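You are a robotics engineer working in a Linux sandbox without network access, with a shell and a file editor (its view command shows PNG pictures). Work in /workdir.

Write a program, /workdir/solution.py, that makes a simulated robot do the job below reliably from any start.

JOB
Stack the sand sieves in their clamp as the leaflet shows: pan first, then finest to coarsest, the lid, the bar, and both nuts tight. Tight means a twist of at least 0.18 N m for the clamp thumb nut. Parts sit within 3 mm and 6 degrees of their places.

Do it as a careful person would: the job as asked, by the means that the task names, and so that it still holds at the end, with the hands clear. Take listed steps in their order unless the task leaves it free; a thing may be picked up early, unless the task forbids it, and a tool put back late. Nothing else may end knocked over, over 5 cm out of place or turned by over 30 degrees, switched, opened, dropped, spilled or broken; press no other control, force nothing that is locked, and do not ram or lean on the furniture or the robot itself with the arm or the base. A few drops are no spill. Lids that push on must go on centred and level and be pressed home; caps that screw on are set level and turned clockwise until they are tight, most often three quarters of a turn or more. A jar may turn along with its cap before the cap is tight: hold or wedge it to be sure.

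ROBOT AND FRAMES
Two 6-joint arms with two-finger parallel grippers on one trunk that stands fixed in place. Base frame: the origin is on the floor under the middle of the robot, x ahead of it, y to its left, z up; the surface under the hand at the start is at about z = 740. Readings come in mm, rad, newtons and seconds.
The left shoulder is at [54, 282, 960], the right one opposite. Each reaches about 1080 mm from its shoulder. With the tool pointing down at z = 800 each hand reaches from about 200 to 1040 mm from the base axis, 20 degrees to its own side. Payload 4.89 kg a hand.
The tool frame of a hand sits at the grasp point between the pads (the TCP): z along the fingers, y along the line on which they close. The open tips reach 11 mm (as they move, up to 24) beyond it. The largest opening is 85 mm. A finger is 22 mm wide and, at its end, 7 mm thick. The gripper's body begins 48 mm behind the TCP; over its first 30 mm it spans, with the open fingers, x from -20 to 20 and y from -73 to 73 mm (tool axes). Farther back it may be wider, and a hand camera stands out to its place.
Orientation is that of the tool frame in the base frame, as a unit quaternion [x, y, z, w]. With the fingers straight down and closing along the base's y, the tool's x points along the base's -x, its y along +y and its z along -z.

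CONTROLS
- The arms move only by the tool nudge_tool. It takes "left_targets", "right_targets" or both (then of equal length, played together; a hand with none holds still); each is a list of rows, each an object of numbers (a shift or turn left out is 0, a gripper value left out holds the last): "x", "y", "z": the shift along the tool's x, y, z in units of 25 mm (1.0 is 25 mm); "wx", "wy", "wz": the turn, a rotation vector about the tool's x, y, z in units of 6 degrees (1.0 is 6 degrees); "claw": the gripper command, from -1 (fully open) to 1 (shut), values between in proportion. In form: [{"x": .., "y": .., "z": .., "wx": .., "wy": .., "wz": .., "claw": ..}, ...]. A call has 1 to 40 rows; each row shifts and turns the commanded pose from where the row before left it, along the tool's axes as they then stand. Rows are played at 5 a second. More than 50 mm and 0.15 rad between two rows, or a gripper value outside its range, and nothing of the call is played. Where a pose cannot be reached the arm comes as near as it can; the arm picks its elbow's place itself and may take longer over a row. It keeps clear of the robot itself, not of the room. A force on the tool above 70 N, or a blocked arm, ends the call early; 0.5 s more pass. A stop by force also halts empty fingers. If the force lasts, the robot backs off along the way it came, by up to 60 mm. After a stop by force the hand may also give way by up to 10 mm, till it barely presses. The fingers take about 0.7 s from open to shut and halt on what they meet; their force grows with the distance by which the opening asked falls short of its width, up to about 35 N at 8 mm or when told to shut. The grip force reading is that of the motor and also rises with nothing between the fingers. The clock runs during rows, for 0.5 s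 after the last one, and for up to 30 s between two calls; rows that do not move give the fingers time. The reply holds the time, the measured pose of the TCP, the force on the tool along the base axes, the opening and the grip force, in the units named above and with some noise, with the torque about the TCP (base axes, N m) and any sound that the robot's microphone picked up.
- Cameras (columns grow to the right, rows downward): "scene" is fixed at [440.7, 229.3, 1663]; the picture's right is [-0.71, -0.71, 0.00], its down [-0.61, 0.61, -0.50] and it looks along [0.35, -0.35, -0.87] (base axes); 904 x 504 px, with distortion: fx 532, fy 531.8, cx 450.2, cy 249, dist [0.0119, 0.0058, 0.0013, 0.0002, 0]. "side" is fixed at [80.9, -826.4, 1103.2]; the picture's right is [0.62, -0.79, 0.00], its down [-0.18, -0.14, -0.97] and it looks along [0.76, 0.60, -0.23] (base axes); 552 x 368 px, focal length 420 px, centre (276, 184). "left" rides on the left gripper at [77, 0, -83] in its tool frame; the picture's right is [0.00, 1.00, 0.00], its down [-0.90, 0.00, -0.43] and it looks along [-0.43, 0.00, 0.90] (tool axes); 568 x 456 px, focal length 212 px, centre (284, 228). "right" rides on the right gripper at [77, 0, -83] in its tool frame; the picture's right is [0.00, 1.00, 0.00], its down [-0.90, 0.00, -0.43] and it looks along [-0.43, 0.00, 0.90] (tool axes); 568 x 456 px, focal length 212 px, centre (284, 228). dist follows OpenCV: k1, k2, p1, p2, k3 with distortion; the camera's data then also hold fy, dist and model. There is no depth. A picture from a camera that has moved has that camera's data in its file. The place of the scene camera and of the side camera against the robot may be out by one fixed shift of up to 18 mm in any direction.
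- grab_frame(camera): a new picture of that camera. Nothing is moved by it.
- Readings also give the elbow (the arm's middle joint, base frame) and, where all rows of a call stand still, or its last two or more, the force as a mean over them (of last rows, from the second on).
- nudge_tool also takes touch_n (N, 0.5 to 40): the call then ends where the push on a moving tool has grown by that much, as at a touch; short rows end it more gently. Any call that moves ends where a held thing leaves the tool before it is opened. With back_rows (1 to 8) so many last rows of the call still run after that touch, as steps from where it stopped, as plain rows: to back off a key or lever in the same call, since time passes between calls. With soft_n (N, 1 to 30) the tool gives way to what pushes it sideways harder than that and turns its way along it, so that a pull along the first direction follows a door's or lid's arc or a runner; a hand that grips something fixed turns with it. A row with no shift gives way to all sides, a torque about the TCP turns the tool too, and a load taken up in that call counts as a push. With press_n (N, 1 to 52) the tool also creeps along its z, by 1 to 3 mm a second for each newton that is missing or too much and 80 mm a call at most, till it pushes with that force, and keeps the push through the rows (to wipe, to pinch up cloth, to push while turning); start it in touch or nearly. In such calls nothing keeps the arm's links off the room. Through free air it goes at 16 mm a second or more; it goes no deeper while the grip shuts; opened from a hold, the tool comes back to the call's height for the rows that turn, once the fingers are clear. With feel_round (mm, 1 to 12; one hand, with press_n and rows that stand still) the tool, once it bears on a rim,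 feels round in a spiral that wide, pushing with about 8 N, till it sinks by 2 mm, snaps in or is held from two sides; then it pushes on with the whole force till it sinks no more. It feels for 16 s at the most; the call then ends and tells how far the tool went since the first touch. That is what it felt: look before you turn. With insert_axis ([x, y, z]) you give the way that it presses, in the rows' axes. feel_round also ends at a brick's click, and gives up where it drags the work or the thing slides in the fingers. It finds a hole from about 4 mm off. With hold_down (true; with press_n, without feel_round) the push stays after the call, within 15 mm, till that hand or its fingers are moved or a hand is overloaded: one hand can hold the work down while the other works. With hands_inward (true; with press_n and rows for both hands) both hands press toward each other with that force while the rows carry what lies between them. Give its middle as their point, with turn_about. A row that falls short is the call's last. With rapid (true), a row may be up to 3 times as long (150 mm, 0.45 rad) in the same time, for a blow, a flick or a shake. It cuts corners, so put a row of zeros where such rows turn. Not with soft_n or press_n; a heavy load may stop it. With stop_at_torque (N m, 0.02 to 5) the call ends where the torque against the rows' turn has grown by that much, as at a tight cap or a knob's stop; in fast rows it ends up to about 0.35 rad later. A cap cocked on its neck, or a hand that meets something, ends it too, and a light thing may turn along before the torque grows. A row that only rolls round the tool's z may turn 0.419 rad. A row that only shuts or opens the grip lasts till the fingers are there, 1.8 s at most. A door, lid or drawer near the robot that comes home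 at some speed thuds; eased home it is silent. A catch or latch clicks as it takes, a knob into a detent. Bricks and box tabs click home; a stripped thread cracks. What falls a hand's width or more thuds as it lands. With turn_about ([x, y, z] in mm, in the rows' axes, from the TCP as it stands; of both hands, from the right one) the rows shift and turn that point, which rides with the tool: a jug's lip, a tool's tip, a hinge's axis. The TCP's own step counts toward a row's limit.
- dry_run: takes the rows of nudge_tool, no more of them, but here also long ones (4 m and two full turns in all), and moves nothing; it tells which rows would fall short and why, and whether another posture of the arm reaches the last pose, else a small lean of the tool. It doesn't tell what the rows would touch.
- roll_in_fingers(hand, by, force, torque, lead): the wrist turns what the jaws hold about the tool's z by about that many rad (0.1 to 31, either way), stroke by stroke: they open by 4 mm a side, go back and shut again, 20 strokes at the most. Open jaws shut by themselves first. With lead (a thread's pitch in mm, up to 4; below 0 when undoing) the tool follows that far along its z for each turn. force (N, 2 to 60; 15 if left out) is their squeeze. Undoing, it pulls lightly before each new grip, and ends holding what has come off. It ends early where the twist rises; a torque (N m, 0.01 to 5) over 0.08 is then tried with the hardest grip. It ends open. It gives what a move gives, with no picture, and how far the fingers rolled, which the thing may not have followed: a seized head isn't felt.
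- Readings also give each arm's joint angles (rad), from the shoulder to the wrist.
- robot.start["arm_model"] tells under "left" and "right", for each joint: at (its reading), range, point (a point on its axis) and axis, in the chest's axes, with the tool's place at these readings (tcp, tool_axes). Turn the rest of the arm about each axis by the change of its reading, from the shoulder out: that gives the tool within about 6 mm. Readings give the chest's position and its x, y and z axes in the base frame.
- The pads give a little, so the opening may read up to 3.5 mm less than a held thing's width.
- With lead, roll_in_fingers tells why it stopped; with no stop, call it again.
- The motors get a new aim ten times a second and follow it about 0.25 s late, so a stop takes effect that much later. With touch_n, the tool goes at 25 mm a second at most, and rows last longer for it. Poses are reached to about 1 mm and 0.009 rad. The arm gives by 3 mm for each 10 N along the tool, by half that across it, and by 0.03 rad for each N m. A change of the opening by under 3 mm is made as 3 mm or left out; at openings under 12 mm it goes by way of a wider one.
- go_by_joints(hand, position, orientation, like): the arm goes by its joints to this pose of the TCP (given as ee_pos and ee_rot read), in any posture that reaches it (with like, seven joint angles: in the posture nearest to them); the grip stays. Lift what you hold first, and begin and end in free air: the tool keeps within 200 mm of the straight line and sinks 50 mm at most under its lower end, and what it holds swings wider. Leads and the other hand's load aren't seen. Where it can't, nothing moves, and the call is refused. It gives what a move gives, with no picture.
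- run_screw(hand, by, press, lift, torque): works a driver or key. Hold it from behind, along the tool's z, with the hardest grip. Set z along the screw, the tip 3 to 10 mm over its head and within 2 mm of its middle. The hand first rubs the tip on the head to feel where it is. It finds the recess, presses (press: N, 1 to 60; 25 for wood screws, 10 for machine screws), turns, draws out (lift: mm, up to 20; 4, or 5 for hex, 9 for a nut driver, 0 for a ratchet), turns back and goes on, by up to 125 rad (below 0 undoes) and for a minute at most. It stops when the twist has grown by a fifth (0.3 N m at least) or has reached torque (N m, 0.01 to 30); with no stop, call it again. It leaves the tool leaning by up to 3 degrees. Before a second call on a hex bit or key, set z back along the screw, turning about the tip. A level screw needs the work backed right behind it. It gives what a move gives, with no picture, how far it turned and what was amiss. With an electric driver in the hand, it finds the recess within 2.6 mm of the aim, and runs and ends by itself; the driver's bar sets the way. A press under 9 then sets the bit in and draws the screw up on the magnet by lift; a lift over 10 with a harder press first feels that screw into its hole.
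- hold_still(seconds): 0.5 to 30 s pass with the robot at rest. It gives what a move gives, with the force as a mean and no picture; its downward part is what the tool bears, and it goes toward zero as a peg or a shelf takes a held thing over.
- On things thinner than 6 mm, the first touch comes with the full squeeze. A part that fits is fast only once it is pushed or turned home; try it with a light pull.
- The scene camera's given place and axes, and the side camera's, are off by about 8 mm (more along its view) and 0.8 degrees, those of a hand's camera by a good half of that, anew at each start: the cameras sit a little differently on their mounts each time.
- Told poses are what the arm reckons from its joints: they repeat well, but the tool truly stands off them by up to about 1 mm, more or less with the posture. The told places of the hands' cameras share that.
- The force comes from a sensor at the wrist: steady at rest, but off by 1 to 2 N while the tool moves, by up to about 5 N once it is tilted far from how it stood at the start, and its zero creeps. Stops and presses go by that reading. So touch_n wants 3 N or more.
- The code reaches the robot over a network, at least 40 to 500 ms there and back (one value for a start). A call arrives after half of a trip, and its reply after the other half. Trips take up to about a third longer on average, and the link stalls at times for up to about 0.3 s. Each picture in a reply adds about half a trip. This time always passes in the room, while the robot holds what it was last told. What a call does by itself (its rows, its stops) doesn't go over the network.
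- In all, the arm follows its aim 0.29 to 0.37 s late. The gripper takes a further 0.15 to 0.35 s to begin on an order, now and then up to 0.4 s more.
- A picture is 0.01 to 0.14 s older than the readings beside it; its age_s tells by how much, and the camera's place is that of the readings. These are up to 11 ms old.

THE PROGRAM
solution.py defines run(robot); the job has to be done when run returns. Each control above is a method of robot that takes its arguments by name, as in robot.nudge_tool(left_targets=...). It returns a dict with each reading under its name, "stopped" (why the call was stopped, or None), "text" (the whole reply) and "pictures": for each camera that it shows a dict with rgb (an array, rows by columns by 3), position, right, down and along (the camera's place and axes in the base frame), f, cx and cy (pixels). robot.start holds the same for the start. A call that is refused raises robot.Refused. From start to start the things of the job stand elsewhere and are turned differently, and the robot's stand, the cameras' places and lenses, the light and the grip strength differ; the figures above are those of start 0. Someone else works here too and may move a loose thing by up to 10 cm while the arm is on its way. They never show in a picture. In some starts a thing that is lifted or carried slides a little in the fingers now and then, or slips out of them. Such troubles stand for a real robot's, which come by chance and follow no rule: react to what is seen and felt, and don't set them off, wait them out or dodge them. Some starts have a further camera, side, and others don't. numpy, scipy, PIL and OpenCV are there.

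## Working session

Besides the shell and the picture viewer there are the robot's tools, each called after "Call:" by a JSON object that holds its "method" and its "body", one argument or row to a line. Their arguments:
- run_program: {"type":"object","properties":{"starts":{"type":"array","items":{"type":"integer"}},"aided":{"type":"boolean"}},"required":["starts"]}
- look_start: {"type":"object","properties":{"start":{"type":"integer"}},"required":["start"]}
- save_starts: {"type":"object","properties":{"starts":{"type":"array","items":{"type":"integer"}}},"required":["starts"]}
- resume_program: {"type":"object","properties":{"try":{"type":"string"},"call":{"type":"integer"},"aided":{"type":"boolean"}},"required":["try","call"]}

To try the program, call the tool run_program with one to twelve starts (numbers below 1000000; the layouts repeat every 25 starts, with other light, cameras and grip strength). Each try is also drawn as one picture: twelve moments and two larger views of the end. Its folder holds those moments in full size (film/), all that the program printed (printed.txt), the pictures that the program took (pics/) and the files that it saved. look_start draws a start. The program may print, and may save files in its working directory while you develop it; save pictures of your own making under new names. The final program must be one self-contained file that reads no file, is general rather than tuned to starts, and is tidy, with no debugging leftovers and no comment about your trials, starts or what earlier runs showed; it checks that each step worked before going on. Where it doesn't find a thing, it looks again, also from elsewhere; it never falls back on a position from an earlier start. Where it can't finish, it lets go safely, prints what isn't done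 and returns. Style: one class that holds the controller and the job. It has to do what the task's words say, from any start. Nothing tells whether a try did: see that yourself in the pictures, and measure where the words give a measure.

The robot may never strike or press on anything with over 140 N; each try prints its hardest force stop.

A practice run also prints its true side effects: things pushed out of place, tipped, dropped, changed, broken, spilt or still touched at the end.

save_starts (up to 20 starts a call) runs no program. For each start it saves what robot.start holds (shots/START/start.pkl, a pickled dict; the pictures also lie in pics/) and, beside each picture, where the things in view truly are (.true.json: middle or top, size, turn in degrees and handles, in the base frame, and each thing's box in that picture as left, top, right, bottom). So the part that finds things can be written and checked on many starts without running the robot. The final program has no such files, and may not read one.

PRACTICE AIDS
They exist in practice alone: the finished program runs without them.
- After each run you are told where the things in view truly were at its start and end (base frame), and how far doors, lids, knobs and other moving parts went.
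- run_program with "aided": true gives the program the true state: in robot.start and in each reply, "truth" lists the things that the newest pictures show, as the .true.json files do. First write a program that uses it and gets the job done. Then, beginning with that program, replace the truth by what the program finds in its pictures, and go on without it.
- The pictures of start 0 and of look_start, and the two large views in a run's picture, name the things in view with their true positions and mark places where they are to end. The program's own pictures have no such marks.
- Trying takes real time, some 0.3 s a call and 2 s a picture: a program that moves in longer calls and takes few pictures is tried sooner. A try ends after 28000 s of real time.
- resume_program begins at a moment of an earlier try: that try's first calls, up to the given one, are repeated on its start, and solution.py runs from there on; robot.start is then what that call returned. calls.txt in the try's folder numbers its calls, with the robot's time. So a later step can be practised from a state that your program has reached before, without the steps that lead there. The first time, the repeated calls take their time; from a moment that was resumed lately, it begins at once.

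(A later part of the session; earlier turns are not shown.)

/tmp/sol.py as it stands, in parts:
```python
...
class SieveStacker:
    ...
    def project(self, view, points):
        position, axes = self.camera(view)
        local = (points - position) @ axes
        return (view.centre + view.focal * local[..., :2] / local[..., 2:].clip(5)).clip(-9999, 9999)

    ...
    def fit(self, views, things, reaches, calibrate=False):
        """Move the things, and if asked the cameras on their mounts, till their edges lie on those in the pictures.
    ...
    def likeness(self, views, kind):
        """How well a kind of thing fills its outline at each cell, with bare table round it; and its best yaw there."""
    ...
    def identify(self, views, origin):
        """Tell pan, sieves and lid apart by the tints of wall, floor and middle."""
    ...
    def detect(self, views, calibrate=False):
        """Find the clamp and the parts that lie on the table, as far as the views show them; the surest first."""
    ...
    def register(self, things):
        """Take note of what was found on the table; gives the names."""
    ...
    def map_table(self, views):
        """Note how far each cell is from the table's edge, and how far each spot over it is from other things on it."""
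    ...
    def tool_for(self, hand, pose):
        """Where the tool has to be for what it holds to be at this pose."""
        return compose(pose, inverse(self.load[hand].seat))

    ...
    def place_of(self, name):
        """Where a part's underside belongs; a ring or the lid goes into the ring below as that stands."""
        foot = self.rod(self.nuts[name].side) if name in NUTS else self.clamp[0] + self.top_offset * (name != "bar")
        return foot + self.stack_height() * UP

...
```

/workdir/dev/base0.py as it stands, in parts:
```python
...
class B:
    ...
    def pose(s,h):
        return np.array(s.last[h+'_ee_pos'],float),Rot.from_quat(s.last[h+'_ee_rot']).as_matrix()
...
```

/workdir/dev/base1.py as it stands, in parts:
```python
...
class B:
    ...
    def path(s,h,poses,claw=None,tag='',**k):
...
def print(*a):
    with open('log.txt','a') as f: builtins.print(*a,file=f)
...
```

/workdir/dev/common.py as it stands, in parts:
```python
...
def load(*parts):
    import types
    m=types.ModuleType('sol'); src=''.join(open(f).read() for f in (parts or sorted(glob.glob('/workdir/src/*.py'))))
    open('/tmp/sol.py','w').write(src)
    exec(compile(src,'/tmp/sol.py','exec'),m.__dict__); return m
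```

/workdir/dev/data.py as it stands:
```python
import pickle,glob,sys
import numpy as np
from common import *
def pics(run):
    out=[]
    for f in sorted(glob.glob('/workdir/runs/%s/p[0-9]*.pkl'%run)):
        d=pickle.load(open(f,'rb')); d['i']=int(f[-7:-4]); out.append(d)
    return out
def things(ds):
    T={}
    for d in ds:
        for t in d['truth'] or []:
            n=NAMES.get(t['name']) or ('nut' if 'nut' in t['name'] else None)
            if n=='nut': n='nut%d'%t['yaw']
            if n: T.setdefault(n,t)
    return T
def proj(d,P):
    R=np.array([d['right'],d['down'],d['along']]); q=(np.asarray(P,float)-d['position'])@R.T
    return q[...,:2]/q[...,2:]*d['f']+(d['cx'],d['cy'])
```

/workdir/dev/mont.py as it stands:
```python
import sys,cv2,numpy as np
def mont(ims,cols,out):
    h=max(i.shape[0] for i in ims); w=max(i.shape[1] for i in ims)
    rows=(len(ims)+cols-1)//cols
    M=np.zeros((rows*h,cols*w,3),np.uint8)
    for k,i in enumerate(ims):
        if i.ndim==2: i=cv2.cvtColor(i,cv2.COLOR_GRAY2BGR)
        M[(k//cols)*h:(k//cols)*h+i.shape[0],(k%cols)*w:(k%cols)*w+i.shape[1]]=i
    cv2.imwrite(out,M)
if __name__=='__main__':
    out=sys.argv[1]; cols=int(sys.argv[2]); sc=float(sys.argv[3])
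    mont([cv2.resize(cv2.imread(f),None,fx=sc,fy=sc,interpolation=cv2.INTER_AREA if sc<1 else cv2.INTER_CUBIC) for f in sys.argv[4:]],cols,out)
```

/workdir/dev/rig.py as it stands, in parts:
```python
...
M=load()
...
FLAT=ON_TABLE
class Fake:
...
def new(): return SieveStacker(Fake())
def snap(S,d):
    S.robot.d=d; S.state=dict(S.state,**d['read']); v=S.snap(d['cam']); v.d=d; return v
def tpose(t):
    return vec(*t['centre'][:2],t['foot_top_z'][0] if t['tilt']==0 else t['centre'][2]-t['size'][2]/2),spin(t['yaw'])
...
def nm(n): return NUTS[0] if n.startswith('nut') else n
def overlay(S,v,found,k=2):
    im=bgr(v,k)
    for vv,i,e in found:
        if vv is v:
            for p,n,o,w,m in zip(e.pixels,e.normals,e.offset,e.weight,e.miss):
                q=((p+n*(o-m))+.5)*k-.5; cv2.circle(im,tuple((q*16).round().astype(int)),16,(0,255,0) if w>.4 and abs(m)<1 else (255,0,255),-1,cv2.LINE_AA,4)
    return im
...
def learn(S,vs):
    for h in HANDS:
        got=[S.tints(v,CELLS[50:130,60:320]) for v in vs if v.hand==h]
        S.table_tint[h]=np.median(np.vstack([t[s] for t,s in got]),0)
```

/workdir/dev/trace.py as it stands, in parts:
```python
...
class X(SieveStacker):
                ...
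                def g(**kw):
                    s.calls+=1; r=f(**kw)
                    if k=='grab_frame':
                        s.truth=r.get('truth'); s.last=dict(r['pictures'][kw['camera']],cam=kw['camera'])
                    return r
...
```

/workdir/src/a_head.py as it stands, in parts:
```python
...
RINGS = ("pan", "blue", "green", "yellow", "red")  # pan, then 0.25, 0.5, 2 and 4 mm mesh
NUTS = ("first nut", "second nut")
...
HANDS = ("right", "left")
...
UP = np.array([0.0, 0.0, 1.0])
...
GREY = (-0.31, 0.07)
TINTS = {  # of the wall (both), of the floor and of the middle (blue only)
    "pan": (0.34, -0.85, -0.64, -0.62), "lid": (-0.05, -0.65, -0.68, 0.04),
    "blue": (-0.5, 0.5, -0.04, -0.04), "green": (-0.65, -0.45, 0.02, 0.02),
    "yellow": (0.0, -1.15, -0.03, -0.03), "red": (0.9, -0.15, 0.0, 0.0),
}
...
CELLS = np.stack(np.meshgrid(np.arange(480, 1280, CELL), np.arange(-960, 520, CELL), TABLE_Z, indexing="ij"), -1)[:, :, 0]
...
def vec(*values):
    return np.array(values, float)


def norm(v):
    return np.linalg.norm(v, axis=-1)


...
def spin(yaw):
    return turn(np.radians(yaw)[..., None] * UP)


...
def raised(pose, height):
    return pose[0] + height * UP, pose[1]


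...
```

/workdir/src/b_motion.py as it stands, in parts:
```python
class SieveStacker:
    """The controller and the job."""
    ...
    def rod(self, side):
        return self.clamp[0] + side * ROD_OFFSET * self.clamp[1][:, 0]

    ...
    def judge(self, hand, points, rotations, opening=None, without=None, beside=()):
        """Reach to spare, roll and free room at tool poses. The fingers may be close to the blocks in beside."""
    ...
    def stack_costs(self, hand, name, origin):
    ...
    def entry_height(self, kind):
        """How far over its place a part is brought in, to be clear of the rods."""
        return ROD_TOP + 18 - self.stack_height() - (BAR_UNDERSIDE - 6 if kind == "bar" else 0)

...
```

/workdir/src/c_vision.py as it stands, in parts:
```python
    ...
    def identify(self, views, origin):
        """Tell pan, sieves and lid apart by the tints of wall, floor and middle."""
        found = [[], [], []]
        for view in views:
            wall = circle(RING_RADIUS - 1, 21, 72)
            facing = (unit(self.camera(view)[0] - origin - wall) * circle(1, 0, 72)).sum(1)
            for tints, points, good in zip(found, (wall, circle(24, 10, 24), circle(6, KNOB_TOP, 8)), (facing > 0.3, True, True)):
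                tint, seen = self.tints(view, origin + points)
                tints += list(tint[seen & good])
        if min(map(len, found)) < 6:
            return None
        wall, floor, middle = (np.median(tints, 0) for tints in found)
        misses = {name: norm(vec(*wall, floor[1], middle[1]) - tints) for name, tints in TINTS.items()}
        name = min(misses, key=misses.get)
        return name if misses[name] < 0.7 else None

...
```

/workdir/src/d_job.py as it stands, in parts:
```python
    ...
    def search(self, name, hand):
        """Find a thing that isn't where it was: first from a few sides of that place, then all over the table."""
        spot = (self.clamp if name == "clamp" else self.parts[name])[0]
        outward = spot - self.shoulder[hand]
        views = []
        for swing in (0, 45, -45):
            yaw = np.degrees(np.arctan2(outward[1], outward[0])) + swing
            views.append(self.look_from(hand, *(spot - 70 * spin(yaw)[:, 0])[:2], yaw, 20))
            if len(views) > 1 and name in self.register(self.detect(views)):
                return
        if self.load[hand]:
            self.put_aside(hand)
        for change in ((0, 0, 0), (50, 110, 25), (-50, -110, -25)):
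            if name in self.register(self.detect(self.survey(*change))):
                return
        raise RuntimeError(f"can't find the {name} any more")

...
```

```bash
cd /workdir; cat dev/rig.py; cat dev/pk.py dev/pm.py; echo; tail -25 runs/018_start78/log.txt | cut -c1-250; echo; grep -n "" runs/018_start82/log.txt | tail -42 | head -24 | cut -c1-220; ls runs/018_start78 | head -8; ls shots | head -50
```

```text
from data import *
import cv2,types
from mont import mont
np.set_printoptions(precision=2,suppress=True,linewidth=220)
M=load()
globals().update({k:v for k,v in M.__dict__.items() if not k.startswith('__')})
FLAT=ON_TABLE
class Fake:
    def __init__(s): s.start=pickle.load(open('/workdir/shots/0/start.pkl','rb'))
    def grab_frame(s,camera): return {'pictures':{camera:s.d}}
def new(): return SieveStacker(Fake())
def snap(S,d):
    S.robot.d=d; S.state=dict(S.state,**d['read']); v=S.snap(d['cam']); v.d=d; return v
def tpose(t):
    return vec(*t['centre'][:2],t['foot_top_z'][0] if t['tilt']==0 else t['centre'][2]-t['size'][2]/2),spin(t['yaw'])
def bgr(v,k=1): return cv2.resize(v.d['rgb'][:,:,::-1],None,fx=k,fy=k,interpolation=cv2.INTER_CUBIC)
def nm(n): return NUTS[0] if n.startswith('nut') else n
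def overlay(S,v,found,k=2):
    im=bgr(v,k)
    for vv,i,e in found:
        if vv is v:
            for p,n,o,w,m in zip(e.pixels,e.normals,e.offset,e.weight,e.miss):
                q=((p+n*(o-m))+.5)*k-.5; cv2.circle(im,tuple((q*16).round().astype(int)),16,(0,255,0) if w>.4 and abs(m)<1 else (255,0,255),-1,cv2.LINE_AA,4)
    return im
def truecal(run,tags=('survey',)):
    S=new(); ds=[d for d in pics(run) if d['cam'] in HANDS]; T=things([d for d in ds if d['tag']=='survey'])
    vs=[snap(S,d) for d in ds if d['tag'] in tags]
    th=[Record(name=nm(n),pose=tpose(t),spread=FLAT,t=t) for n,t in T.items()]
    f=S.fit(vs,th,(9,4,2,2),True)
    return S,ds,vs,th,f
def learn(S,vs):
    for h in HANDS:
        got=[S.tints(v,CELLS[50:130,60:320]) for v in vs if v.hand==h]
        S.table_tint[h]=np.median(np.vstack([t[s] for t,s in got]),0)
import sys,cv2,pickle
sys.path.insert(0,'/workdir/dev')
from mont import mont
run=sys.argv[1]; cols=int(sys.argv[2]); ims=[]
for a in sys.argv[3:]:
    d=pickle.load(open('/workdir/runs/%s/p%03d.pkl'%(run,int(a.split(':')[0])),'rb'))
    i=d['rgb'][:,:,::-1].copy()
    if ':' in a:
        x,y,w=map(int,a.split(':')[1].split(',')); i=cv2.resize(cv2.getRectSubPix(i,(w,int(w*.8)),(x,y)),(568,456),interpolation=cv2.INTER_CUBIC)
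    cv2.putText(i,a+' '+str(d['tag']),(4,16),0,.55,(0,255,0),1); ims.append(i)
mont(ims,cols,'/workdir/pics/m.png')
import sys,cv2,pickle,glob
sys.path.insert(0,'/workdir/dev')
from mont import mont
cols=int(sys.argv[1]); sc=float(sys.argv[2]); ims=[]
for a in sys.argv[3:]:
    run,k=a.split(':')
    d=pickle.load(open(glob.glob('/workdir/runs/%s/p%03d.pkl'%(run,int(k)))[0],'rb'))
    i=cv2.resize(d['rgb'][:,:,::-1],None,fx=sc,fy=sc,interpolation=cv2.INTER_AREA)
    cv2.putText(i,a+' '+str(d['tag']),(4,16),0,.5,(0,255,0),1); ims.append(i)
mont(ims,cols,'/workdir/pics/m.png')

[113 t196 p37]    see leave blue OK q0.90 n52 d [0.7, -1.4, -1.1] [-0.2, -0.7, -0.0] at [767.5, -234.2, 777.9] tilt 0.7 true [766.0, -236.0, 796.0] 0
[113 t196 p37] PLAN green ('right', 'lean', 0, -30, 80, False, 'cost 0.5') 0.4s
[133 t232 p42]    lowered green [-0.0, -0.5, 0.7] F [0.6, -0.3, 0.8] gap 4.4
[139 t239 p44]    see leave clamp OK q0.79 n69 d [-0.2, 0.2, 0.0] [-0.0, 0.0, 0.1] at [765.2, -234.9, 740.0] tilt 0.0 true [765.0, -236.0, 841.0] 0
[139 t239 p44]    see leave green OK q0.85 n49 d [-1.4, 0.4, 1.7] [0.2, 0.7, -0.0] at [766.0, -235.8, 807.7] tilt 0.7 true [767.0, -236.0, 823.0] 0
[139 t239 p44] PLAN yellow ('right', 'lean', 0, 0, 80, False, 'cost 0.6') 0.3s
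[149 t253 p47]    see check_load yellow OK q0.68 n36 d [2.5, 0.4, -1.1] [-0.1, -0.8, 0.0] at [696.2, 244.5, 809.1] tilt 0.8 true [696.0, 243.0, 827.0] 0
[169 t285 p49]    lowered yellow [-0.7, 0.1, -1.3] F [0.2, 0.0, 0.3] gap 4.4
[175 t291 p51]    see leave clamp OK q0.84 n70 d [-0.0, -0.3, 0.0] [0.0, 0.0, -0.0] at [765.4, -234.8, 740.0] tilt 0.0 true [765.0, -236.0, 841.0] 0
[175 t291 p51]    see leave yellow OK q0.72 n41 d [-0.1, 0.9, -0.5] [0.8, -0.9, -0.0] at [764.9, -235.3, 832.5] tilt 1.2 true [765.0, -237.0, 850.0] 0
[175 t291 p51] PLAN red ('right', 'lean', 0, -15, 40, False, 'cost 0.1') 0.3s
[185 t305 p54]    see check_load red OK q0.87 n48 d [2.0, 0.4, -0.5] [0.1, -0.2, -0.0] at [875.6, -563.8, 809.9] tilt 0.2 true [874.0, -564.0, 827.0] 0
[198 t327 p56]    lowered red [0.7, 0.2, -0.4] F [0.0, 0.1, 0.7] gap 3.6
[204 t333 p58]    see leave clamp OK q0.87 n88 d [-0.0, -0.0, 0.0] [-0.0, 0.0, 0.0] at [765.7, -235.3, 740.0] tilt 0.0 true [765.0, -236.0, 841.0] 0
[204 t333 p58]    see leave red OK q0.92 n53 d [0.4, -0.9, 0.3] [-0.2, 0.2, -0.0] at [766.4, -235.9, 860.3] tilt 0.3 true [766.0, -237.0, 877.0] 0
[204 t333 p58] PLAN lid ('right', 'lean', 0, 30, 30, False, 'cost 0.1') 0.1s
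[206 t336 p59]    see take lid OK q0.96 n65 d [-0.2, 1.5, -0.0] [-0.0, 0.0, -0.0] at [678.3, 53.5, 740.0] tilt 0.0 true [678.0, 52.0, 753.0] 0
[230 t371 p63]    lowered lid [-0.3, -0.0, -1.2] F [-0.6, 0.0, 0.5] gap 23.9
[236 t377 p65]    see leave clamp OK q0.92 n78 d [-0.0, -0.1, 0.0] [0.0, -0.0, 0.0] at [765.4, -235.3, 740.0] tilt 0.0 true [765.0, -236.0, 841.0] 0
[236 t377 p65]    see leave lid OK q0.88 n51 d [-0.0, -0.5, -1.5] [0.5, 0.5, -0.0] at [766.0, -236.0, 885.5] tilt 0.7 true [764.0, -237.0, 900.0] 0
[236 t377 p65] PLAN bar ('right', 'lean', 0, 281, 82, False, 'cost 1.2') 0.0s
[264 t420 p70]    lowered bar [-0.2, 0.3, 8.3] F [-0.7, 0.4, 0.2] gap 23.9
[270 t426 p72]    see leave clamp OK q0.74 n53 d [0.0, 0.2, 0.0] [-0.0, 0.0, -0.1] at [765.7, -234.8, 740.0] tilt 0.0 true [765.0, -236.0, 841.0] 0
[270 t426 p72]    see leave bar OK q0.90 n94 d [0.5, -0.6, 6.9] [-0.1, -0.8, -0.1] at [766.4, -234.4, 903.9] tilt 0.8 true [765.0, -237.0, 923.0] 0
[271 t429 p72] END ['pan', 'blue', 'green', 'yellow', 'red', 'lid'] 697s

47:[307 t483 p70]    lowered first nut [-80.6, 165.8, -191.0] F [-0.7, 0.3, 1.5] gap 27.2
48:[309 t486 p70] PLAN first nut ('right', 'lean', 30, -30, 50, False, 'cost 3.9') 0.1s
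49:[319 t498 p73]    NOWAY bring right [874.0, 24.0, 839.0] [956.0, -152.0, 989.0]
50:[319 t498 p73] ASIDE install
51:[332 t518 p74]    lowered first nut [-81.2, 164.4, -191.2] F [-1.1, 0.2, 1.4] gap 27.2
52:[334 t521 p74] PLAN first nut ('right', 'lean', 30, -30, 50, False, 'cost 4.0') 0.1s
53:[344 t534 p77]    NOWAY bring right [873.0, 24.0, 838.0] [956.0, -153.0, 989.0]
54:[344 t534 p77] ASIDE install
55:[357 t554 p78]    lowered first nut [-81.5, 165.9, -191.0] F [-0.6, -0.2, 1.7] gap 27.2
56:[359 t557 p78] PLAN first nut ('right', 'lean', 30, -30, 50, False, 'cost 3.8') 0.1s
57:[369 t570 p81]    NOWAY bring right [873.0, 24.0, 839.0] [956.0, -152.0, 989.0]
58:[369 t570 p81] ASIDE install
59:[382 t590 p82]    lowered first nut [-80.4, 165.5, -191.1] F [-0.1, -0.3, 1.9] gap 27.2
60:[384 t593 p82] PLAN first nut ('right', 'lean', 30, -30, 50, False, 'cost 4.0') 0.1s
61:[394 t606 p85]    NOWAY bring right [874.0, 25.0, 839.0] [956.0, -152.0, 989.0]
62:[394 t606 p85] ASIDE install
63:[407 t626 p86]    lowered first nut [-80.8, 165.3, -191.1] F [-0.5, -0.1, 1.8] gap 27.2
64:[409 t629 p86] PLAN first nut ('right', 'lean', 30, -30, 50, False, 'cost 3.9') 0.1s
65:[419 t641 p89]    NOWAY bring right [874.0, 23.0, 839.0] [956.0, -152.0, 989.0]
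66:[419 t641 p89] ASIDE install
67:[432 t661 p90]    lowered first nut [-80.7, 165.2, -191.0] F [-0.9, -0.3, 1.5] gap 27.2
68:[434 t664 p90] PLAN first nut ('right', 'lean', 30, -30, 50, False, 'cost 4.0') 0.1s
69:[444 t677 p93]    NOWAY bring right [874.0, 24.0, 839.0] [956.0, -152.0, 989.0]
70:[444 t677 p93] ASIDE install
calls.txt
film.png
log.txt
p000.pkl
p001.pkl
p002.pkl
p003.pkl
p004.pkl
0
1
10
11
12
13
14
15
16
17
18
19
2
25
26
27
28
29
3
30
31
32
33
34
35
36
37
38
39
4
40
41
42
43
44
5
6
7
8
9
```

```bash
cd /workdir; cat dev/data.py dev/common.py dev/tplan.py; sed -n 236,275p runs/018_start78/calls.txt | cut -c1-260; python3 dev/pk.py 018_start78 2 69 70 71 72
```

```text
import pickle,glob,sys
import numpy as np
from common import *
def pics(run):
    out=[]
    for f in sorted(glob.glob('/workdir/runs/%s/p[0-9]*.pkl'%run)):
        d=pickle.load(open(f,'rb')); d['i']=int(f[-7:-4]); out.append(d)
    return out
def things(ds):
    T={}
    for d in ds:
        for t in d['truth'] or []:
            n=NAMES.get(t['name']) or ('nut' if 'nut' in t['name'] else None)
            if n=='nut': n='nut%d'%t['yaw']
            if n: T.setdefault(n,t)
    return T
def proj(d,P):
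    R=np.array([d['right'],d['down'],d['along']]); q=(np.asarray(P,float)-d['position'])@R.T
    return q[...,:2]/q[...,2:]*d['f']+(d['cx'],d['cy'])
import pickle,json,glob,sys,time
import numpy as np
NAMES={'catch pan':'pan','blue sieve':'blue','green sieve':'green','yellow sieve':'yellow','red sieve':'red','sieve lid':'lid','clamp bar':'bar','sieve clamp':'clamp'}
def truth_of(s):
    T={}
    for f in glob.glob(f'/workdir/shots/{s}/pics/*.true.json'):
        for t in json.load(open(f))['things']: T[(t['name'],tuple(t['centre']))]=t
    return list(T.values())
def load(*parts):
    import types
    m=types.ModuleType('sol'); src=''.join(open(f).read() for f in (parts or sorted(glob.glob('/workdir/src/*.py'))))
    open('/tmp/sol.py','w').write(src)
    exec(compile(src,'/tmp/sol.py','exec'),m.__dict__); return m
from common import *
m=load(); globals().update({k:v for k,v in m.__dict__.items() if not k.startswith('__')})
SieveStacker.table_room=lambda s,p:p[...,0]-s.edge
for s in range(20):
    J=SieveStacker(Record(start=pickle.load(open(f'/workdir/shots/{s}/start.pkl','rb'))))
    nuts=list(NUTS)
    for t in truth_of(s):
        n=NAMES.get(t['name']) or nuts.pop(0); P=(vec(*t['centre'][:2],740),spin(t['yaw']))
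        if n=='clamp': J.clamp=P
        else: J.parts[n]=P
    J.edge=min(p[0][0]-(51 if kind_of(n) in('ring','lid') else 14) for n,p in J.parts.items())
    t0=time.time(); out=[]
    for n in RINGS+('lid','bar')+NUTS:
        o=(J.clamp[0] if n not in NUTS else J.rod(1 if n==NUTS[0] else -1))+J.stack_height()*UP
        txt=n[:3]+':'
        for k in range(3):
            p=J.plan(n,o)
            if p is None: txt+='NONE'; break
            txt+='%s%d(%.0f)'%(p.hand[0].upper(),p.lean,p.cost)
            if p.spot is None: break
            J.parts[n]=(p.spot,spin(p.place_yaw))
        del J.parts[n]; J.stacked.append(n); out.append(txt)
    print(s,*out,'%.0fs'%(time.time()-t0))
236 376.7 s nudge_tool
237 381.4 s nudge_tool
238 381.6 s grab_frame
239 384.2 s nudge_tool
240 384.3 s grab_frame
241 385.3 s nudge_tool
242 386.2 s nudge_tool
243 387.1 s nudge_tool
244 389.2 s nudge_tool
245 391.1 s nudge_tool
246 392.7 s nudge_tool
247 392.8 s grab_frame
248 393.9 s hold_still
249 401.1 s nudge_tool
250 401.2 s grab_frame
251 402.4 s hold_still
252 403.7 s nudge_tool
253 403.8 s grab_frame
254 405.0 s hold_still
255 405.9 s nudge_tool
256 407.0 s hold_still
257 409.4 s nudge_tool
258 410.5 s hold_still
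259 411.9 s nudge_tool
260 413.0 s hold_still
261 414.4 s nudge_tool
262 415.5 s hold_still
263 419.4 s nudge_tool
264 420.5 s hold_still
265 420.6 s grab_frame
266 421.8 s hold_still
267 423.5 s nudge_tool
268 424.9 s nudge_tool
269 425.0 s grab_frame
270 425.9 s nudge_tool
271 429.2 s nudge_tool
```

View /workdir/pics/m.png

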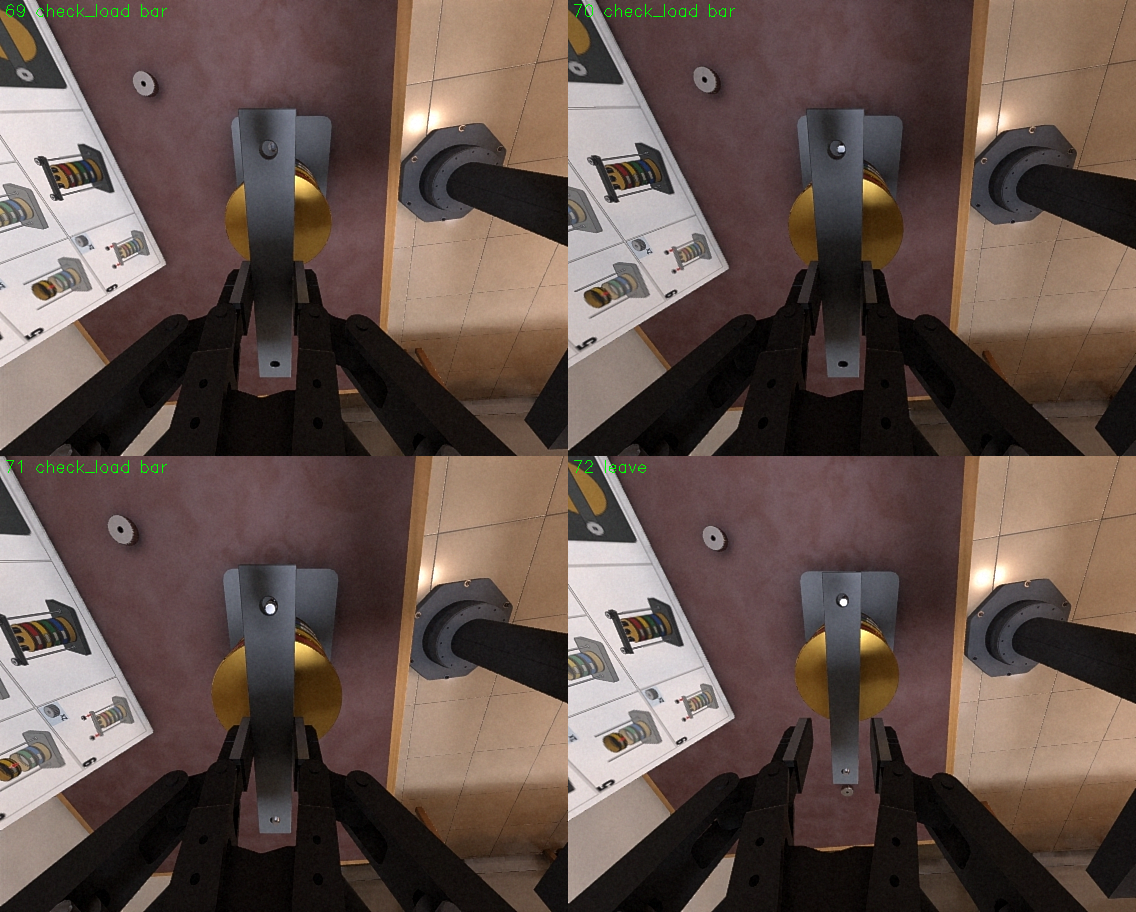

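```bash
cd /workdir; grep -n "bar" runs/018_start82/log.txt | cut -c1-200; python3 - <<'E'
import sys,cv2,pickle
sys.path.insert(0,'dev')
from mont import mont
ims=[]
for run,k,x,y in (('018_start78',70,269,148),('018_start78',71,269,150),('018_start78',71,275,363),('018_start78',72,274,145)):
    d=pickle.load(open(f'runs/{run}/p{k:03d}.pkl','rb'))
    ims.append(cv2.resize(cv2.getRectSubPix(d['rgb'][:,:,::-1].copy(),(50,40),(x,y)),(300,240),interpolation=cv2.INTER_CUBIC))
for k in (55,56,57,58):
    d=pickle.load(open(f'runs/018_start82/p{k:03d}.pkl','rb')); print(k,d['tag'])
    ims.append(cv2.resize(d['rgb'][:,:,::-1],(300,240),interpolation=cv2.INTER_AREA))
mont(ims,4,'pics/m.png')
E
```

```text
1:[26 t48 p11] register lid(751,8)0.98 bar(696,-154)0.96 fir(873,18)0.94 fir(895,-585)0.92 gre(746,-529)0.88 cla(887,-148)0.85 red(941,-328)0.79 pan(721,-322)0.67 yel(838,251)0.59 blu(999,86)0.52
32:[225 t359 p55] PLAN bar ('right', 'lean', 10, 59, 2, False, 'cost 1.0') 0.0s
33:[253 t404 p60]    lowered bar [-0.1, 0.0, -0.3] F [-0.3, 0.0, -0.2] gap 24.1
35:[259 t409 p62]    see leave bar OK q0.82 n85 d [-0.3, -0.1, -0.5] [-0.1, 0.0, -0.1] at [886.8, -147.9, 896.5] tilt 0.1 true [886.0, -149.0, 914.0] 0
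88:[560 t847 p110] END ['pan', 'blue', 'green', 'yellow', 'red', 'lid', 'bar'] 1338s
55 leave 
56 take 
57 take 
58 check_load bar
```

View /workdir/pics/m.png

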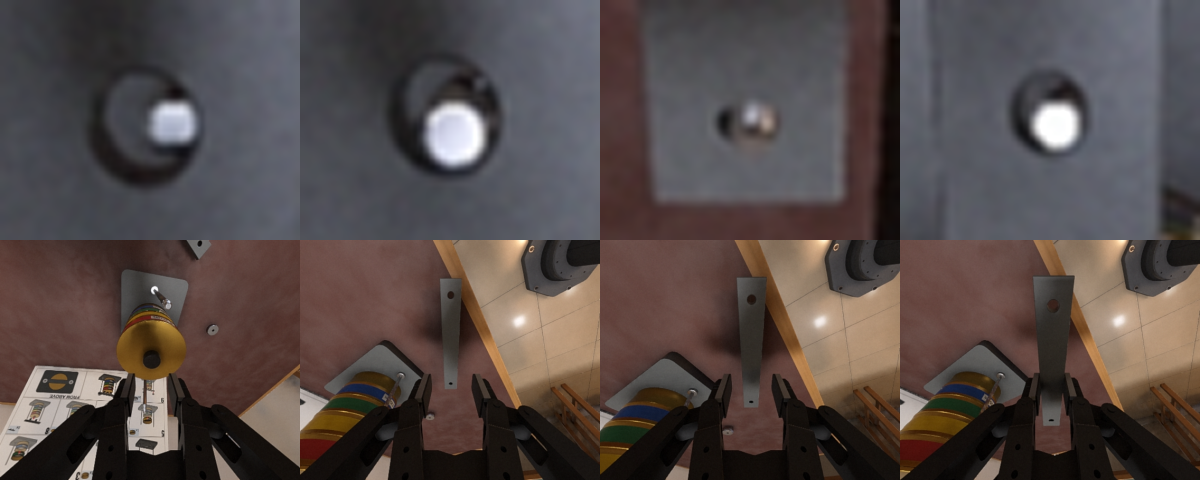

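Call:
{"method": "save_starts", "body": {
  "starts": [78,82]
}}

```text
shots/78: start.pkl, pics/000_scene.true.json, pics/000_right.true.json, pics/000_left.true.json, pics/000_side.true.json
shots/82: start.pkl, pics/000_scene.true.json, pics/000_right.true.json, pics/000_left.true.json, pics/000_side.true.json
```

```bash
cd /workdir; cat >> dev/rig.py <<'E'
def restore(run,k,nsurvey=12):
    st=int(run.split('start')[1]); F=Fake()
    import os
    if os.path.exists(f'/workdir/shots/{st}/start.pkl'): F.start=pickle.load(open(f'/workdir/shots/{st}/start.pkl','rb'))
    S=SieveStacker(F); get=lambda i:pickle.load(open(f'/workdir/runs/{run}/p{i:03d}.pkl','rb'))
    vs=[snap(S,get(i)) for i in range(nsurvey)]; learn(S,vs); S.register(S.detect(vs,True)); S.map_table(vs)
    d=get(k); vars(S).update(d['mem']); S.stacked=d['stacked']; S.state=dict(S.state,**d['read']); S.aim={h:S.pose(h) for h in HANDS}
    return S,vs
E
cd dev; cat > /tmp/t.py <<'E'
from rig import *
S,vs=restore('018_start82',69)
h='right'; print(S.aim[h][0],S.load[h].name)
S.nuts={NUTS[0]:Record(side=1 if S.rod(1)[0]>900 else -1)}
name=S.load[h].name
yaws,costs=S.stack_costs(h,name,S.place_of(name)); print(np.round(costs,1))
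over=raised((S.place_of(name),spin(yaws[np.argmin(costs)])),S.entry_height('nut')); g=S.tool_for(h,over)
print(g[0],S.judge(h,np.array([S.aim[h][0],g[0]]),np.array([S.aim[h][1],g[1]])))
for dz in (0,10,20,36,60,80): print(dz,S.judge(h,np.array([g[0]+dz*UP]),np.array([g[1]])))
hm=(S.clutter==0).sum(-1)
cv2.imwrite('/workdir/pics/m.png',cv2.resize(np.dstack([hm*30,S.margin.clip(0,120),0*hm]).astype(np.uint8)[::-1,::-1],None,fx=2,fy=2))
E
PYTHONPATH=. python3 /tmp/t.py
```

```text
Traceback (most recent call last):
  File "/tmp/t.py", line 1, in <module>
    from rig import *
  File "/workdir/dev/rig.py", line 2, in <module>
    import cv2,types
ModuleNotFoundError: No module named 'cv2'
```

View /workdir/pics/m.png

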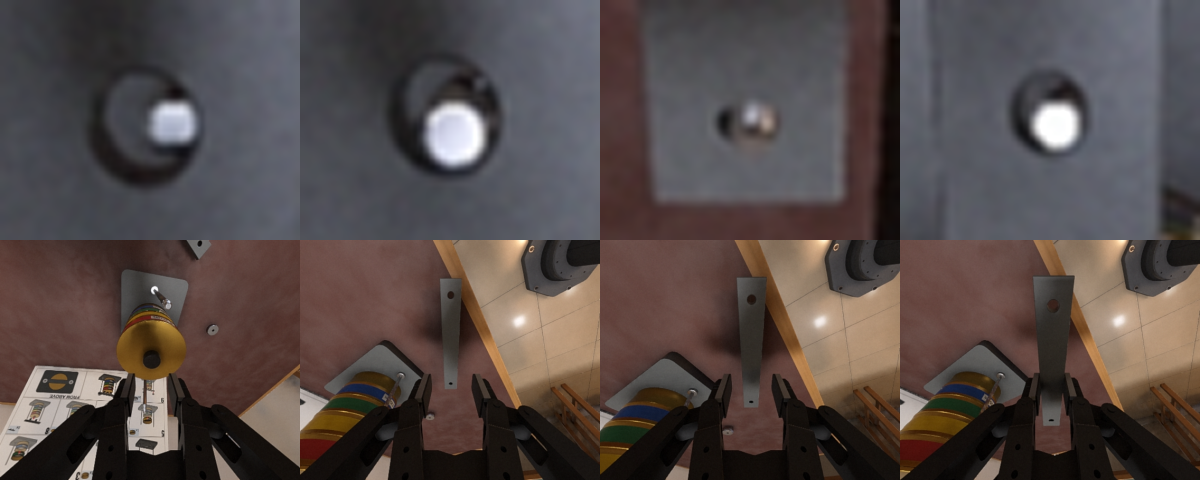

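```bash
cd /workdir/dev; cp /tmp/t.py t.py; python3 t.py
```

```text
[873.9  24.6 838.8] first nut
[[inf inf inf inf inf inf inf inf inf inf inf inf inf inf inf inf inf inf inf inf inf 0.4 0.2 0.2 0.3 inf inf inf inf inf inf inf inf inf inf]]
[ 955.88 -151.46  989.2 ] namespace(slack=array([49.61, 57.15]), roll=array([52.48, 43.17]), room=array([50.,  2.]))
0 namespace(slack=array([57.15]), roll=array([43.17]), room=array([2.]))
10 namespace(slack=array([54.43]), roll=array([43.17]), room=array([12.]))
20 namespace(slack=array([51.6]), roll=array([43.17]), room=array([22.]))
36 namespace(slack=array([46.81]), roll=array([43.17]), room=array([38.]))
60 namespace(slack=array([39.07]), roll=array([43.17]), room=array([62.]))
80 namespace(slack=array([32.12]), roll=array([43.17]), room=array([82.]))
```

View /workdir/pics/m.png

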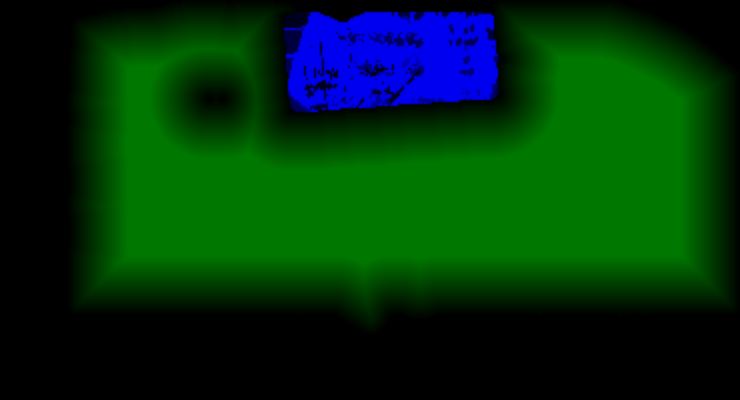

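```bash
cd /workdir/dev; head -3 ../runs/018_start78/log.txt | cut -c1-260; cat > t.py <<'E'
from rig import *
S=new(); ds=[pickle.load(open(f'/workdir/runs/018_start78/p{i:03d}.pkl','rb')) for i in range(12)]
vs=[snap(S,d) for d in ds]; learn(S,vs); T=things(ds)
sc,_=S.likeness(vs,'ring')
for n,t in T.items():
    if n in RINGS+('lid',):
        p=tpose(t)[0]; m=norm(CELLS-p)<15; print(n,p,sc[m].max().round(2),S.identify(vs,p))
old=S.believable; S.believable=lambda t:(print(t.name,t.pose[0],round(t.share,2),int(t.hits)),old(t))[1]
S.detect(vs,True)
th=Record(name='red',pose=tpose(T['red']),spread=FLAT); f=S.fit(vs,[th],(4,2,2)); print(th.pose[0],th.share)
ims=[]
for v in vs[:6]:
    c=S.project(v,th.pose[0]+17*UP); im=overlay(S,v,f,3); ims.append(cv2.getRectSubPix(im,(360,300),tuple(map(float,c*3))))
mont(ims,3,'/workdir/pics/m.png')
E
python3 t.py
```

```text
[26 t46 p11] register fir(922,-397)0.99 fir(820,100)0.97 bar(638,-185)0.97 gre(718,-627)0.97 lid(678,52)0.95 cla(765,-235)0.88 blu(833,-29)0.76 yel(694,244)0.76 pan(693,-456)0.60
[52 t96 p23] register fir(922,-397)0.98 gre(718,-627)0.97 bar(638,-185)0.97 lid(678,52)0.97 fir(820,100)0.95 red(874,-563)0.89 cla(765,-235)0.89 yel(694,244)0.77 blu(833,-28)0.76 pan(693,-455)0.64
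[52 t96 p23] PLAN pan ('right', 'lean', 0, -15, 80, False, 'cost 0.5') 0.4s
pan [ 692. -456.  740.] 0.66 pan
blue [832. -29. 740.] 0.72 blue
green [ 717. -627.  740.] 0.72 green
yellow [694. 244. 740.] 0.62 yellow
red [ 872. -564.  740.] 0.56 None
lid [678.  52. 740.] 0.73 lid
clamp [ 765.37 -235.41  740.  ] 0.88 1323
lid [678.4   52.06 740.  ] 0.95 393
green [ 717.92 -627.1   740.  ] 0.98 204
blue [832.55 -28.61 740.  ] 0.76 491
pan [ 692.7  -455.56  740.  ] 0.6 256
yellow [694.37 243.94 740.  ] 0.75 234
bar [ 637.84 -185.39  740.  ] 0.97 594
bar [ 996.71 -196.36  740.  ] 0.31 309
first nut [819.67  99.89 740.  ] 0.97 273
first nut [ 921.64 -397.2   740.  ] 0.98 266
first nut [1025.52 -526.57  740.  ] 0.28 60
first nut [1022.35 -451.75  740.  ] 0.3 71
[ 873.54 -562.9   740.  ] 0.8889551450867552
```

View /workdir/pics/m.png

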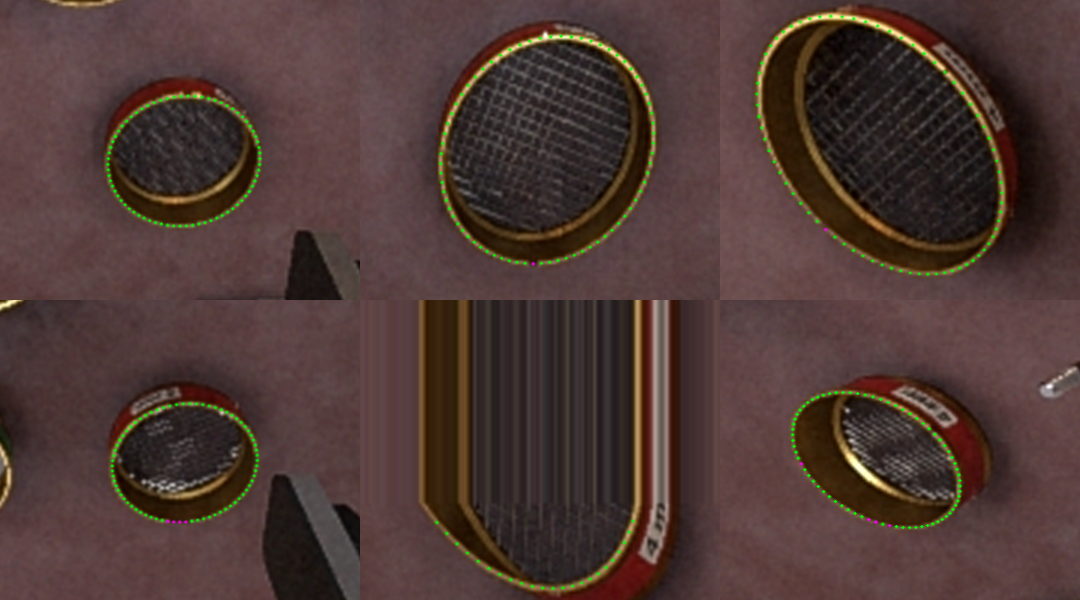

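```bash
cd /workdir; python3 - <<'E'
import re
p='src/c_vision.py'; s=open(p).read()
old=s[s.index("        wall, floor, middle = (np.median"):s.index("        name = min(misses")]
new='''        depth = norm(np.array(found[0]) - GREY)
        found[0] = np.array(found[0])[depth >= 0.6 * np.percentile(depth, 85)]  # leaves out the white label
        wall, floor, middle = (np.median(tints, 0) for tints in found)
        misses = {name: norm(vec(*wall, floor[1], middle[1]) - tints) for name, tints in TINTS.items()}
'''
s=s.replace(old,new); open(p,'w').write(s)
E
cd dev; cat > t.py <<'E'
from rig import *
import collections,inspect,os
F=collections.defaultdict(list)
last={}
ov=M.vec
def v2(*a):
    r=ov(*a)
    if r.shape==(4,): last['f']=r
    return r
M.vec=v2
for run in sorted(os.listdir('../runs')):
    if run[:3] not in('017','018'): continue
    S=new(); ds=[pickle.load(open(f'/workdir/runs/{run}/p{i:03d}.pkl','rb')) for i in range(12)]
    vs=[snap(S,d) for d in ds if d['cam'] in HANDS]; learn(S,vs); T=things(ds); th=S.detect(vs,True); print(run,len(th),end='; ')
    for n,t in T.items():
        if n in RINGS+('lid',):
            p=tpose(t)[0]; near=sorted(vs,key=lambda v:norm(v.told[0]-p))
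            for sub in (vs,near[:2],near[1:3],near[:3]):
                last.clear(); r=S.identify(sub,p)
                if last: F[n].append(last['f'])
                if r!=n: print('\n',run,n,r,len(sub),last)
print()
for n,f in F.items(): print(n,np.median(f,0),np.std(f,0),'worst',norm(np.array(f)-TINTS[n]).max().round(2))
E
python3 t.py
```

```text
017_start50 10; 
 017_start50 blue green 2 {'f': array([-0.14, -0.1 , -0.  , -0.  ])}

 017_start50 yellow None 2 {}

 017_start50 yellow None 2 {}

 017_start50 yellow None 3 {}

 017_start50 lid None 2 {}

 017_start50 lid None 2 {}

 017_start50 lid None 3 {}
017_start51 9; 
 017_start51 pan None 2 {}

 017_start51 pan None 2 {}

 017_start51 pan None 3 {}

 017_start51 green None 2 {}

 017_start51 green None 2 {}

 017_start51 green None 3 {}

 017_start51 yellow None 2 {}

 017_start51 yellow None 2 {}

 017_start51 yellow None 3 {}
017_start52 10; 
 017_start52 pan None 2 {}

 017_start52 pan None 2 {}

 017_start52 pan None 3 {}

 017_start52 green None 2 {}

 017_start52 green None 2 {}

 017_start52 green None 3 {}

 017_start52 lid None 2 {}

 017_start52 lid None 2 {}

 017_start52 lid None 3 {}
017_start53 9; 
 017_start53 pan None 2 {}

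 017_start53 pan None 2 {}

 017_start53 pan None 3 {}

 017_start53 blue None 2 {}

 017_start53 blue None 2 {}

 017_start53 blue None 3 {}

 017_start53 green None 2 {}

 017_start53 green None 2 {}

 017_start53 green None 3 {}

 017_start53 yellow None 2 {}

 017_start53 yellow None 2 {}

 017_start53 yellow None 3 {}

 017_start53 lid None 2 {}

 017_start53 lid None 2 {}

 017_start53 lid None 3 {}
017_start54 10; 
 017_start54 pan None 2 {}

 017_start54 pan None 2 {}

 017_start54 pan None 3 {}

 017_start54 blue None 2 {}

 017_start54 blue None 2 {}

 017_start54 blue None 3 {}

 017_start54 green None 2 {}

 017_start54 green None 2 {}

 017_start54 green None 3 {}

 017_start54 yellow None 2 {}

 017_start54 yellow None 2 {}

 017_start54 yellow None 3 {}

 017_start54 lid None 2 {}

 017_start54 lid None 2 {}

 017_start54 lid None 3 {}
017_start55 10; 
 017_start55 pan None 2 {}

 017_start55 pan None 2 {}

 017_start55 pan None 3 {}

 017_start55 blue None 2 {}

 017_start55 blue None 2 {}

 017_start55 blue None 3 {}

 017_start55 green None 2 {}

 017_start55 green None 2 {}

 017_start55 green None 3 {}

 017_start55 lid None 2 {}

 017_start55 lid None 2 {}

 017_start55 lid None 3 {}
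017_start56 10; 
 017_start56 pan None 2 {}

 017_start56 pan None 2 {}

 017_start56 pan None 3 {}

 017_start56 green None 2 {}

 017_start56 green None 2 {}

 017_start56 green None 3 {}

 017_start56 yellow None 2 {}

 017_start56 yellow None 2 {}

 017_start56 yellow None 3 {}
017_start57 10; 
 017_start57 pan None 2 {}

 017_start57 pan None 2 {}

 017_start57 pan None 3 {}

 017_start57 green None 2 {}

 017_start57 green None 2 {}

 017_start57 green None 3 {}

 017_start57 lid None 2 {}

 017_start57 lid None 2 {}

 017_start57 lid None 3 {}
017_start58 10; 
 017_start58 pan None 2 {}

 017_start58 pan None 2 {}

 017_start58 pan None 3 {}

 017_start58 green None 2 {}

 017_start58 green None 2 {}

 017_start58 green None 3 {}

 017_start58 yellow None 2 {}

 017_start58 yellow None 2 {}

 017_start58 yellow None 3 {}

 017_start58 lid None 2 {}

 017_start58 lid None 2 {}

 017_start58 lid None 3 {}
017_start59 9; 
 017_start59 pan None 2 {}

 017_start59 pan None 2 {}

 017_start59 pan None 3 {}

 017_start59 yellow None 2 {}

 017_start59 yellow None 2 {}

 017_start59 yellow None 3 {}

 017_start59 lid None 2 {}

 017_start59 lid None 2 {}

 017_start59 lid None 3 {}
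018_start78 10; 
 018_start78 pan None 2 {}

 018_start78 pan None 2 {}

 018_start78 pan None 3 {}

 018_start78 blue None 2 {}

 018_start78 green None 2 {}

 018_start78 green None 2 {}

 018_start78 green None 3 {}

 018_start78 yellow None 2 {}

 018_start78 yellow None 2 {}

 018_start78 yellow None 3 {}

 018_start78 lid None 2 {}

 018_start78 lid None 2 {}

 018_start78 lid None 3 {}
018_start82 10; 
 018_start82 pan None 2 {}

 018_start82 pan None 2 {}

 018_start82 pan None 3 {}

 018_start82 green None 2 {}

 018_start82 green None 2 {}

 018_start82 green None 3 {}

 018_start82 lid None 2 {}

 018_start82 lid None 2 {}

 018_start82 lid None 3 {}

pan [ 0.35 -0.82 -0.63 -0.64] [0.02 0.12 0.09 0.08] worst 0.49
blue [-0.52  0.6  -0.03 -0.03] [0.14 0.13 0.02 0.02] worst 0.71
green [-0.84 -0.47  0.01  0.01] [0.07 0.03 0.01 0.01] worst 0.35
yellow [ 0.02 -1.6   0.02  0.03] [0.03 0.13 0.06 0.06] worst 0.61
red [ 1.   -0.19  0.01 -0.  ] [0.07 0.06 0.02 0.03] worst 0.25
lid [-0.01 -0.77 -0.77  0.04] [0.03 0.06 0.09 0.02] worst 0.28
```

```bash
cd /workdir; python3 - <<'E'
p='src/a_head.py'; s=open(p).read()
old=s[s.index('    "pan": (0.34'):s.index("}\nSHAPES")]
s=s.replace(old,'''    "pan": (0.35, -0.82, -0.63, -0.64), "lid": (0.0, -0.77, -0.77, 0.04),
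    "blue": (-0.52, 0.6, -0.03, -0.03), "green": (-0.84, -0.47, 0.0, 0.0),
    "yellow": (0.02, -1.55, 0.0, 0.0), "red": (1.0, -0.19, 0.0, 0.0),
'''); open(p,'w').write(s)
p='src/d_job.py'; s=open(p).read()
s=s.replace("spot - 70 * spin(yaw)","spot - 110 * spin(yaw)"); open(p,'w').write(s)
E
cd dev; cat > t.py <<'E'
from rig import *
import os
for run in sorted(os.listdir('../runs')):
    if run[:3] not in('017','018'): continue
    S=new(); ds=[pickle.load(open(f'/workdir/runs/{run}/p{i:03d}.pkl','rb')) for i in range(12)]
    vs=[snap(S,d) for d in ds if d['cam'] in HANDS]; learn(S,vs); T=things(ds); th=S.detect(vs,True)
    print(run,len(th),[(t.name,t.pose[0][:2].round(),round(t.share,2)) for t in th if min(norm(t.pose[0]-tpose(x)[0]) for n,x in T.items() if nm(n)==t.name)>4])
E
python3 t.py
```

```text
017_start50 10 []
017_start51 9 []
017_start52 9 []
017_start53 9 []
017_start54 10 []
017_start55 10 []
017_start56 9 []
017_start57 9 []
017_start58 9 []
017_start59 8 []
018_start78 10 []
018_start82 10 []
```

```bash
cd /workdir/dev; cat > t.py <<'E'
from rig import *
import os
last={}
ov=M.vec
def v2(*a):
    r=ov(*a)
    if r.shape==(4,): last['f']=r
    return r
M.vec=v2
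for run in sorted(os.listdir('../runs')):
    if run[:3] not in('017',): continue
    S=new(); ds=[d for d in pics(run) if d['tag']=='survey']
    vs=[snap(S,d) for d in ds if d['cam'] in HANDS]; learn(S,vs); T=things(ds); th=S.detect(vs,True)
    out=[]
    for n,x in T.items():
        if not any(norm(t.pose[0]-tpose(x)[0])<4 and nm(n)==t.name for t in th):
            last.clear(); out.append((n,tpose(x)[0],S.identify(vs,tpose(x)[0]),dict(last)))
    print(run,len(vs),len(th),out)
E
python3 t.py
```

```text
017_start50 12 10 []
017_start51 12 9 [('blue', array([836., 312., 740.]), 'blue', {'f': array([-0.7 ,  0.64, -0.08, -0.08])})]
017_start52 12 9 [('green', array([ 785., -406.,  740.]), 'green', {'f': array([-0.69, -0.55,  0.03,  0.03])})]
017_start53 12 9 [('green', array([ 717., -628.,  740.]), 'green', {'f': array([-0.77, -0.45,  0.02,  0.02])})]
017_start54 12 10 []
017_start55 12 10 []
017_start56 12 9 [('green', array([ 735., -586.,  740.]), 'green', {'f': array([-0.92, -0.44,  0.02,  0.03])})]
017_start57 12 9 [('green', array([ 745., -529.,  740.]), 'green', {'f': array([-0.81, -0.47,  0.01,  0.01])})]
017_start58 12 9 [('green', array([ 705., -597.,  740.]), 'green', {'f': array([-0.88, -0.49,  0.01,  0.01])})]
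017_start59 12 8 [('blue', array([891.,  55., 740.]), 'blue', {'f': array([-0.58,  0.64, -0.03, -0.03])}), ('yellow', array([655., 149., 740.]), 'yellow', {'f': array([ 0.03, -1.39, -0.06, -0.04])})]
```

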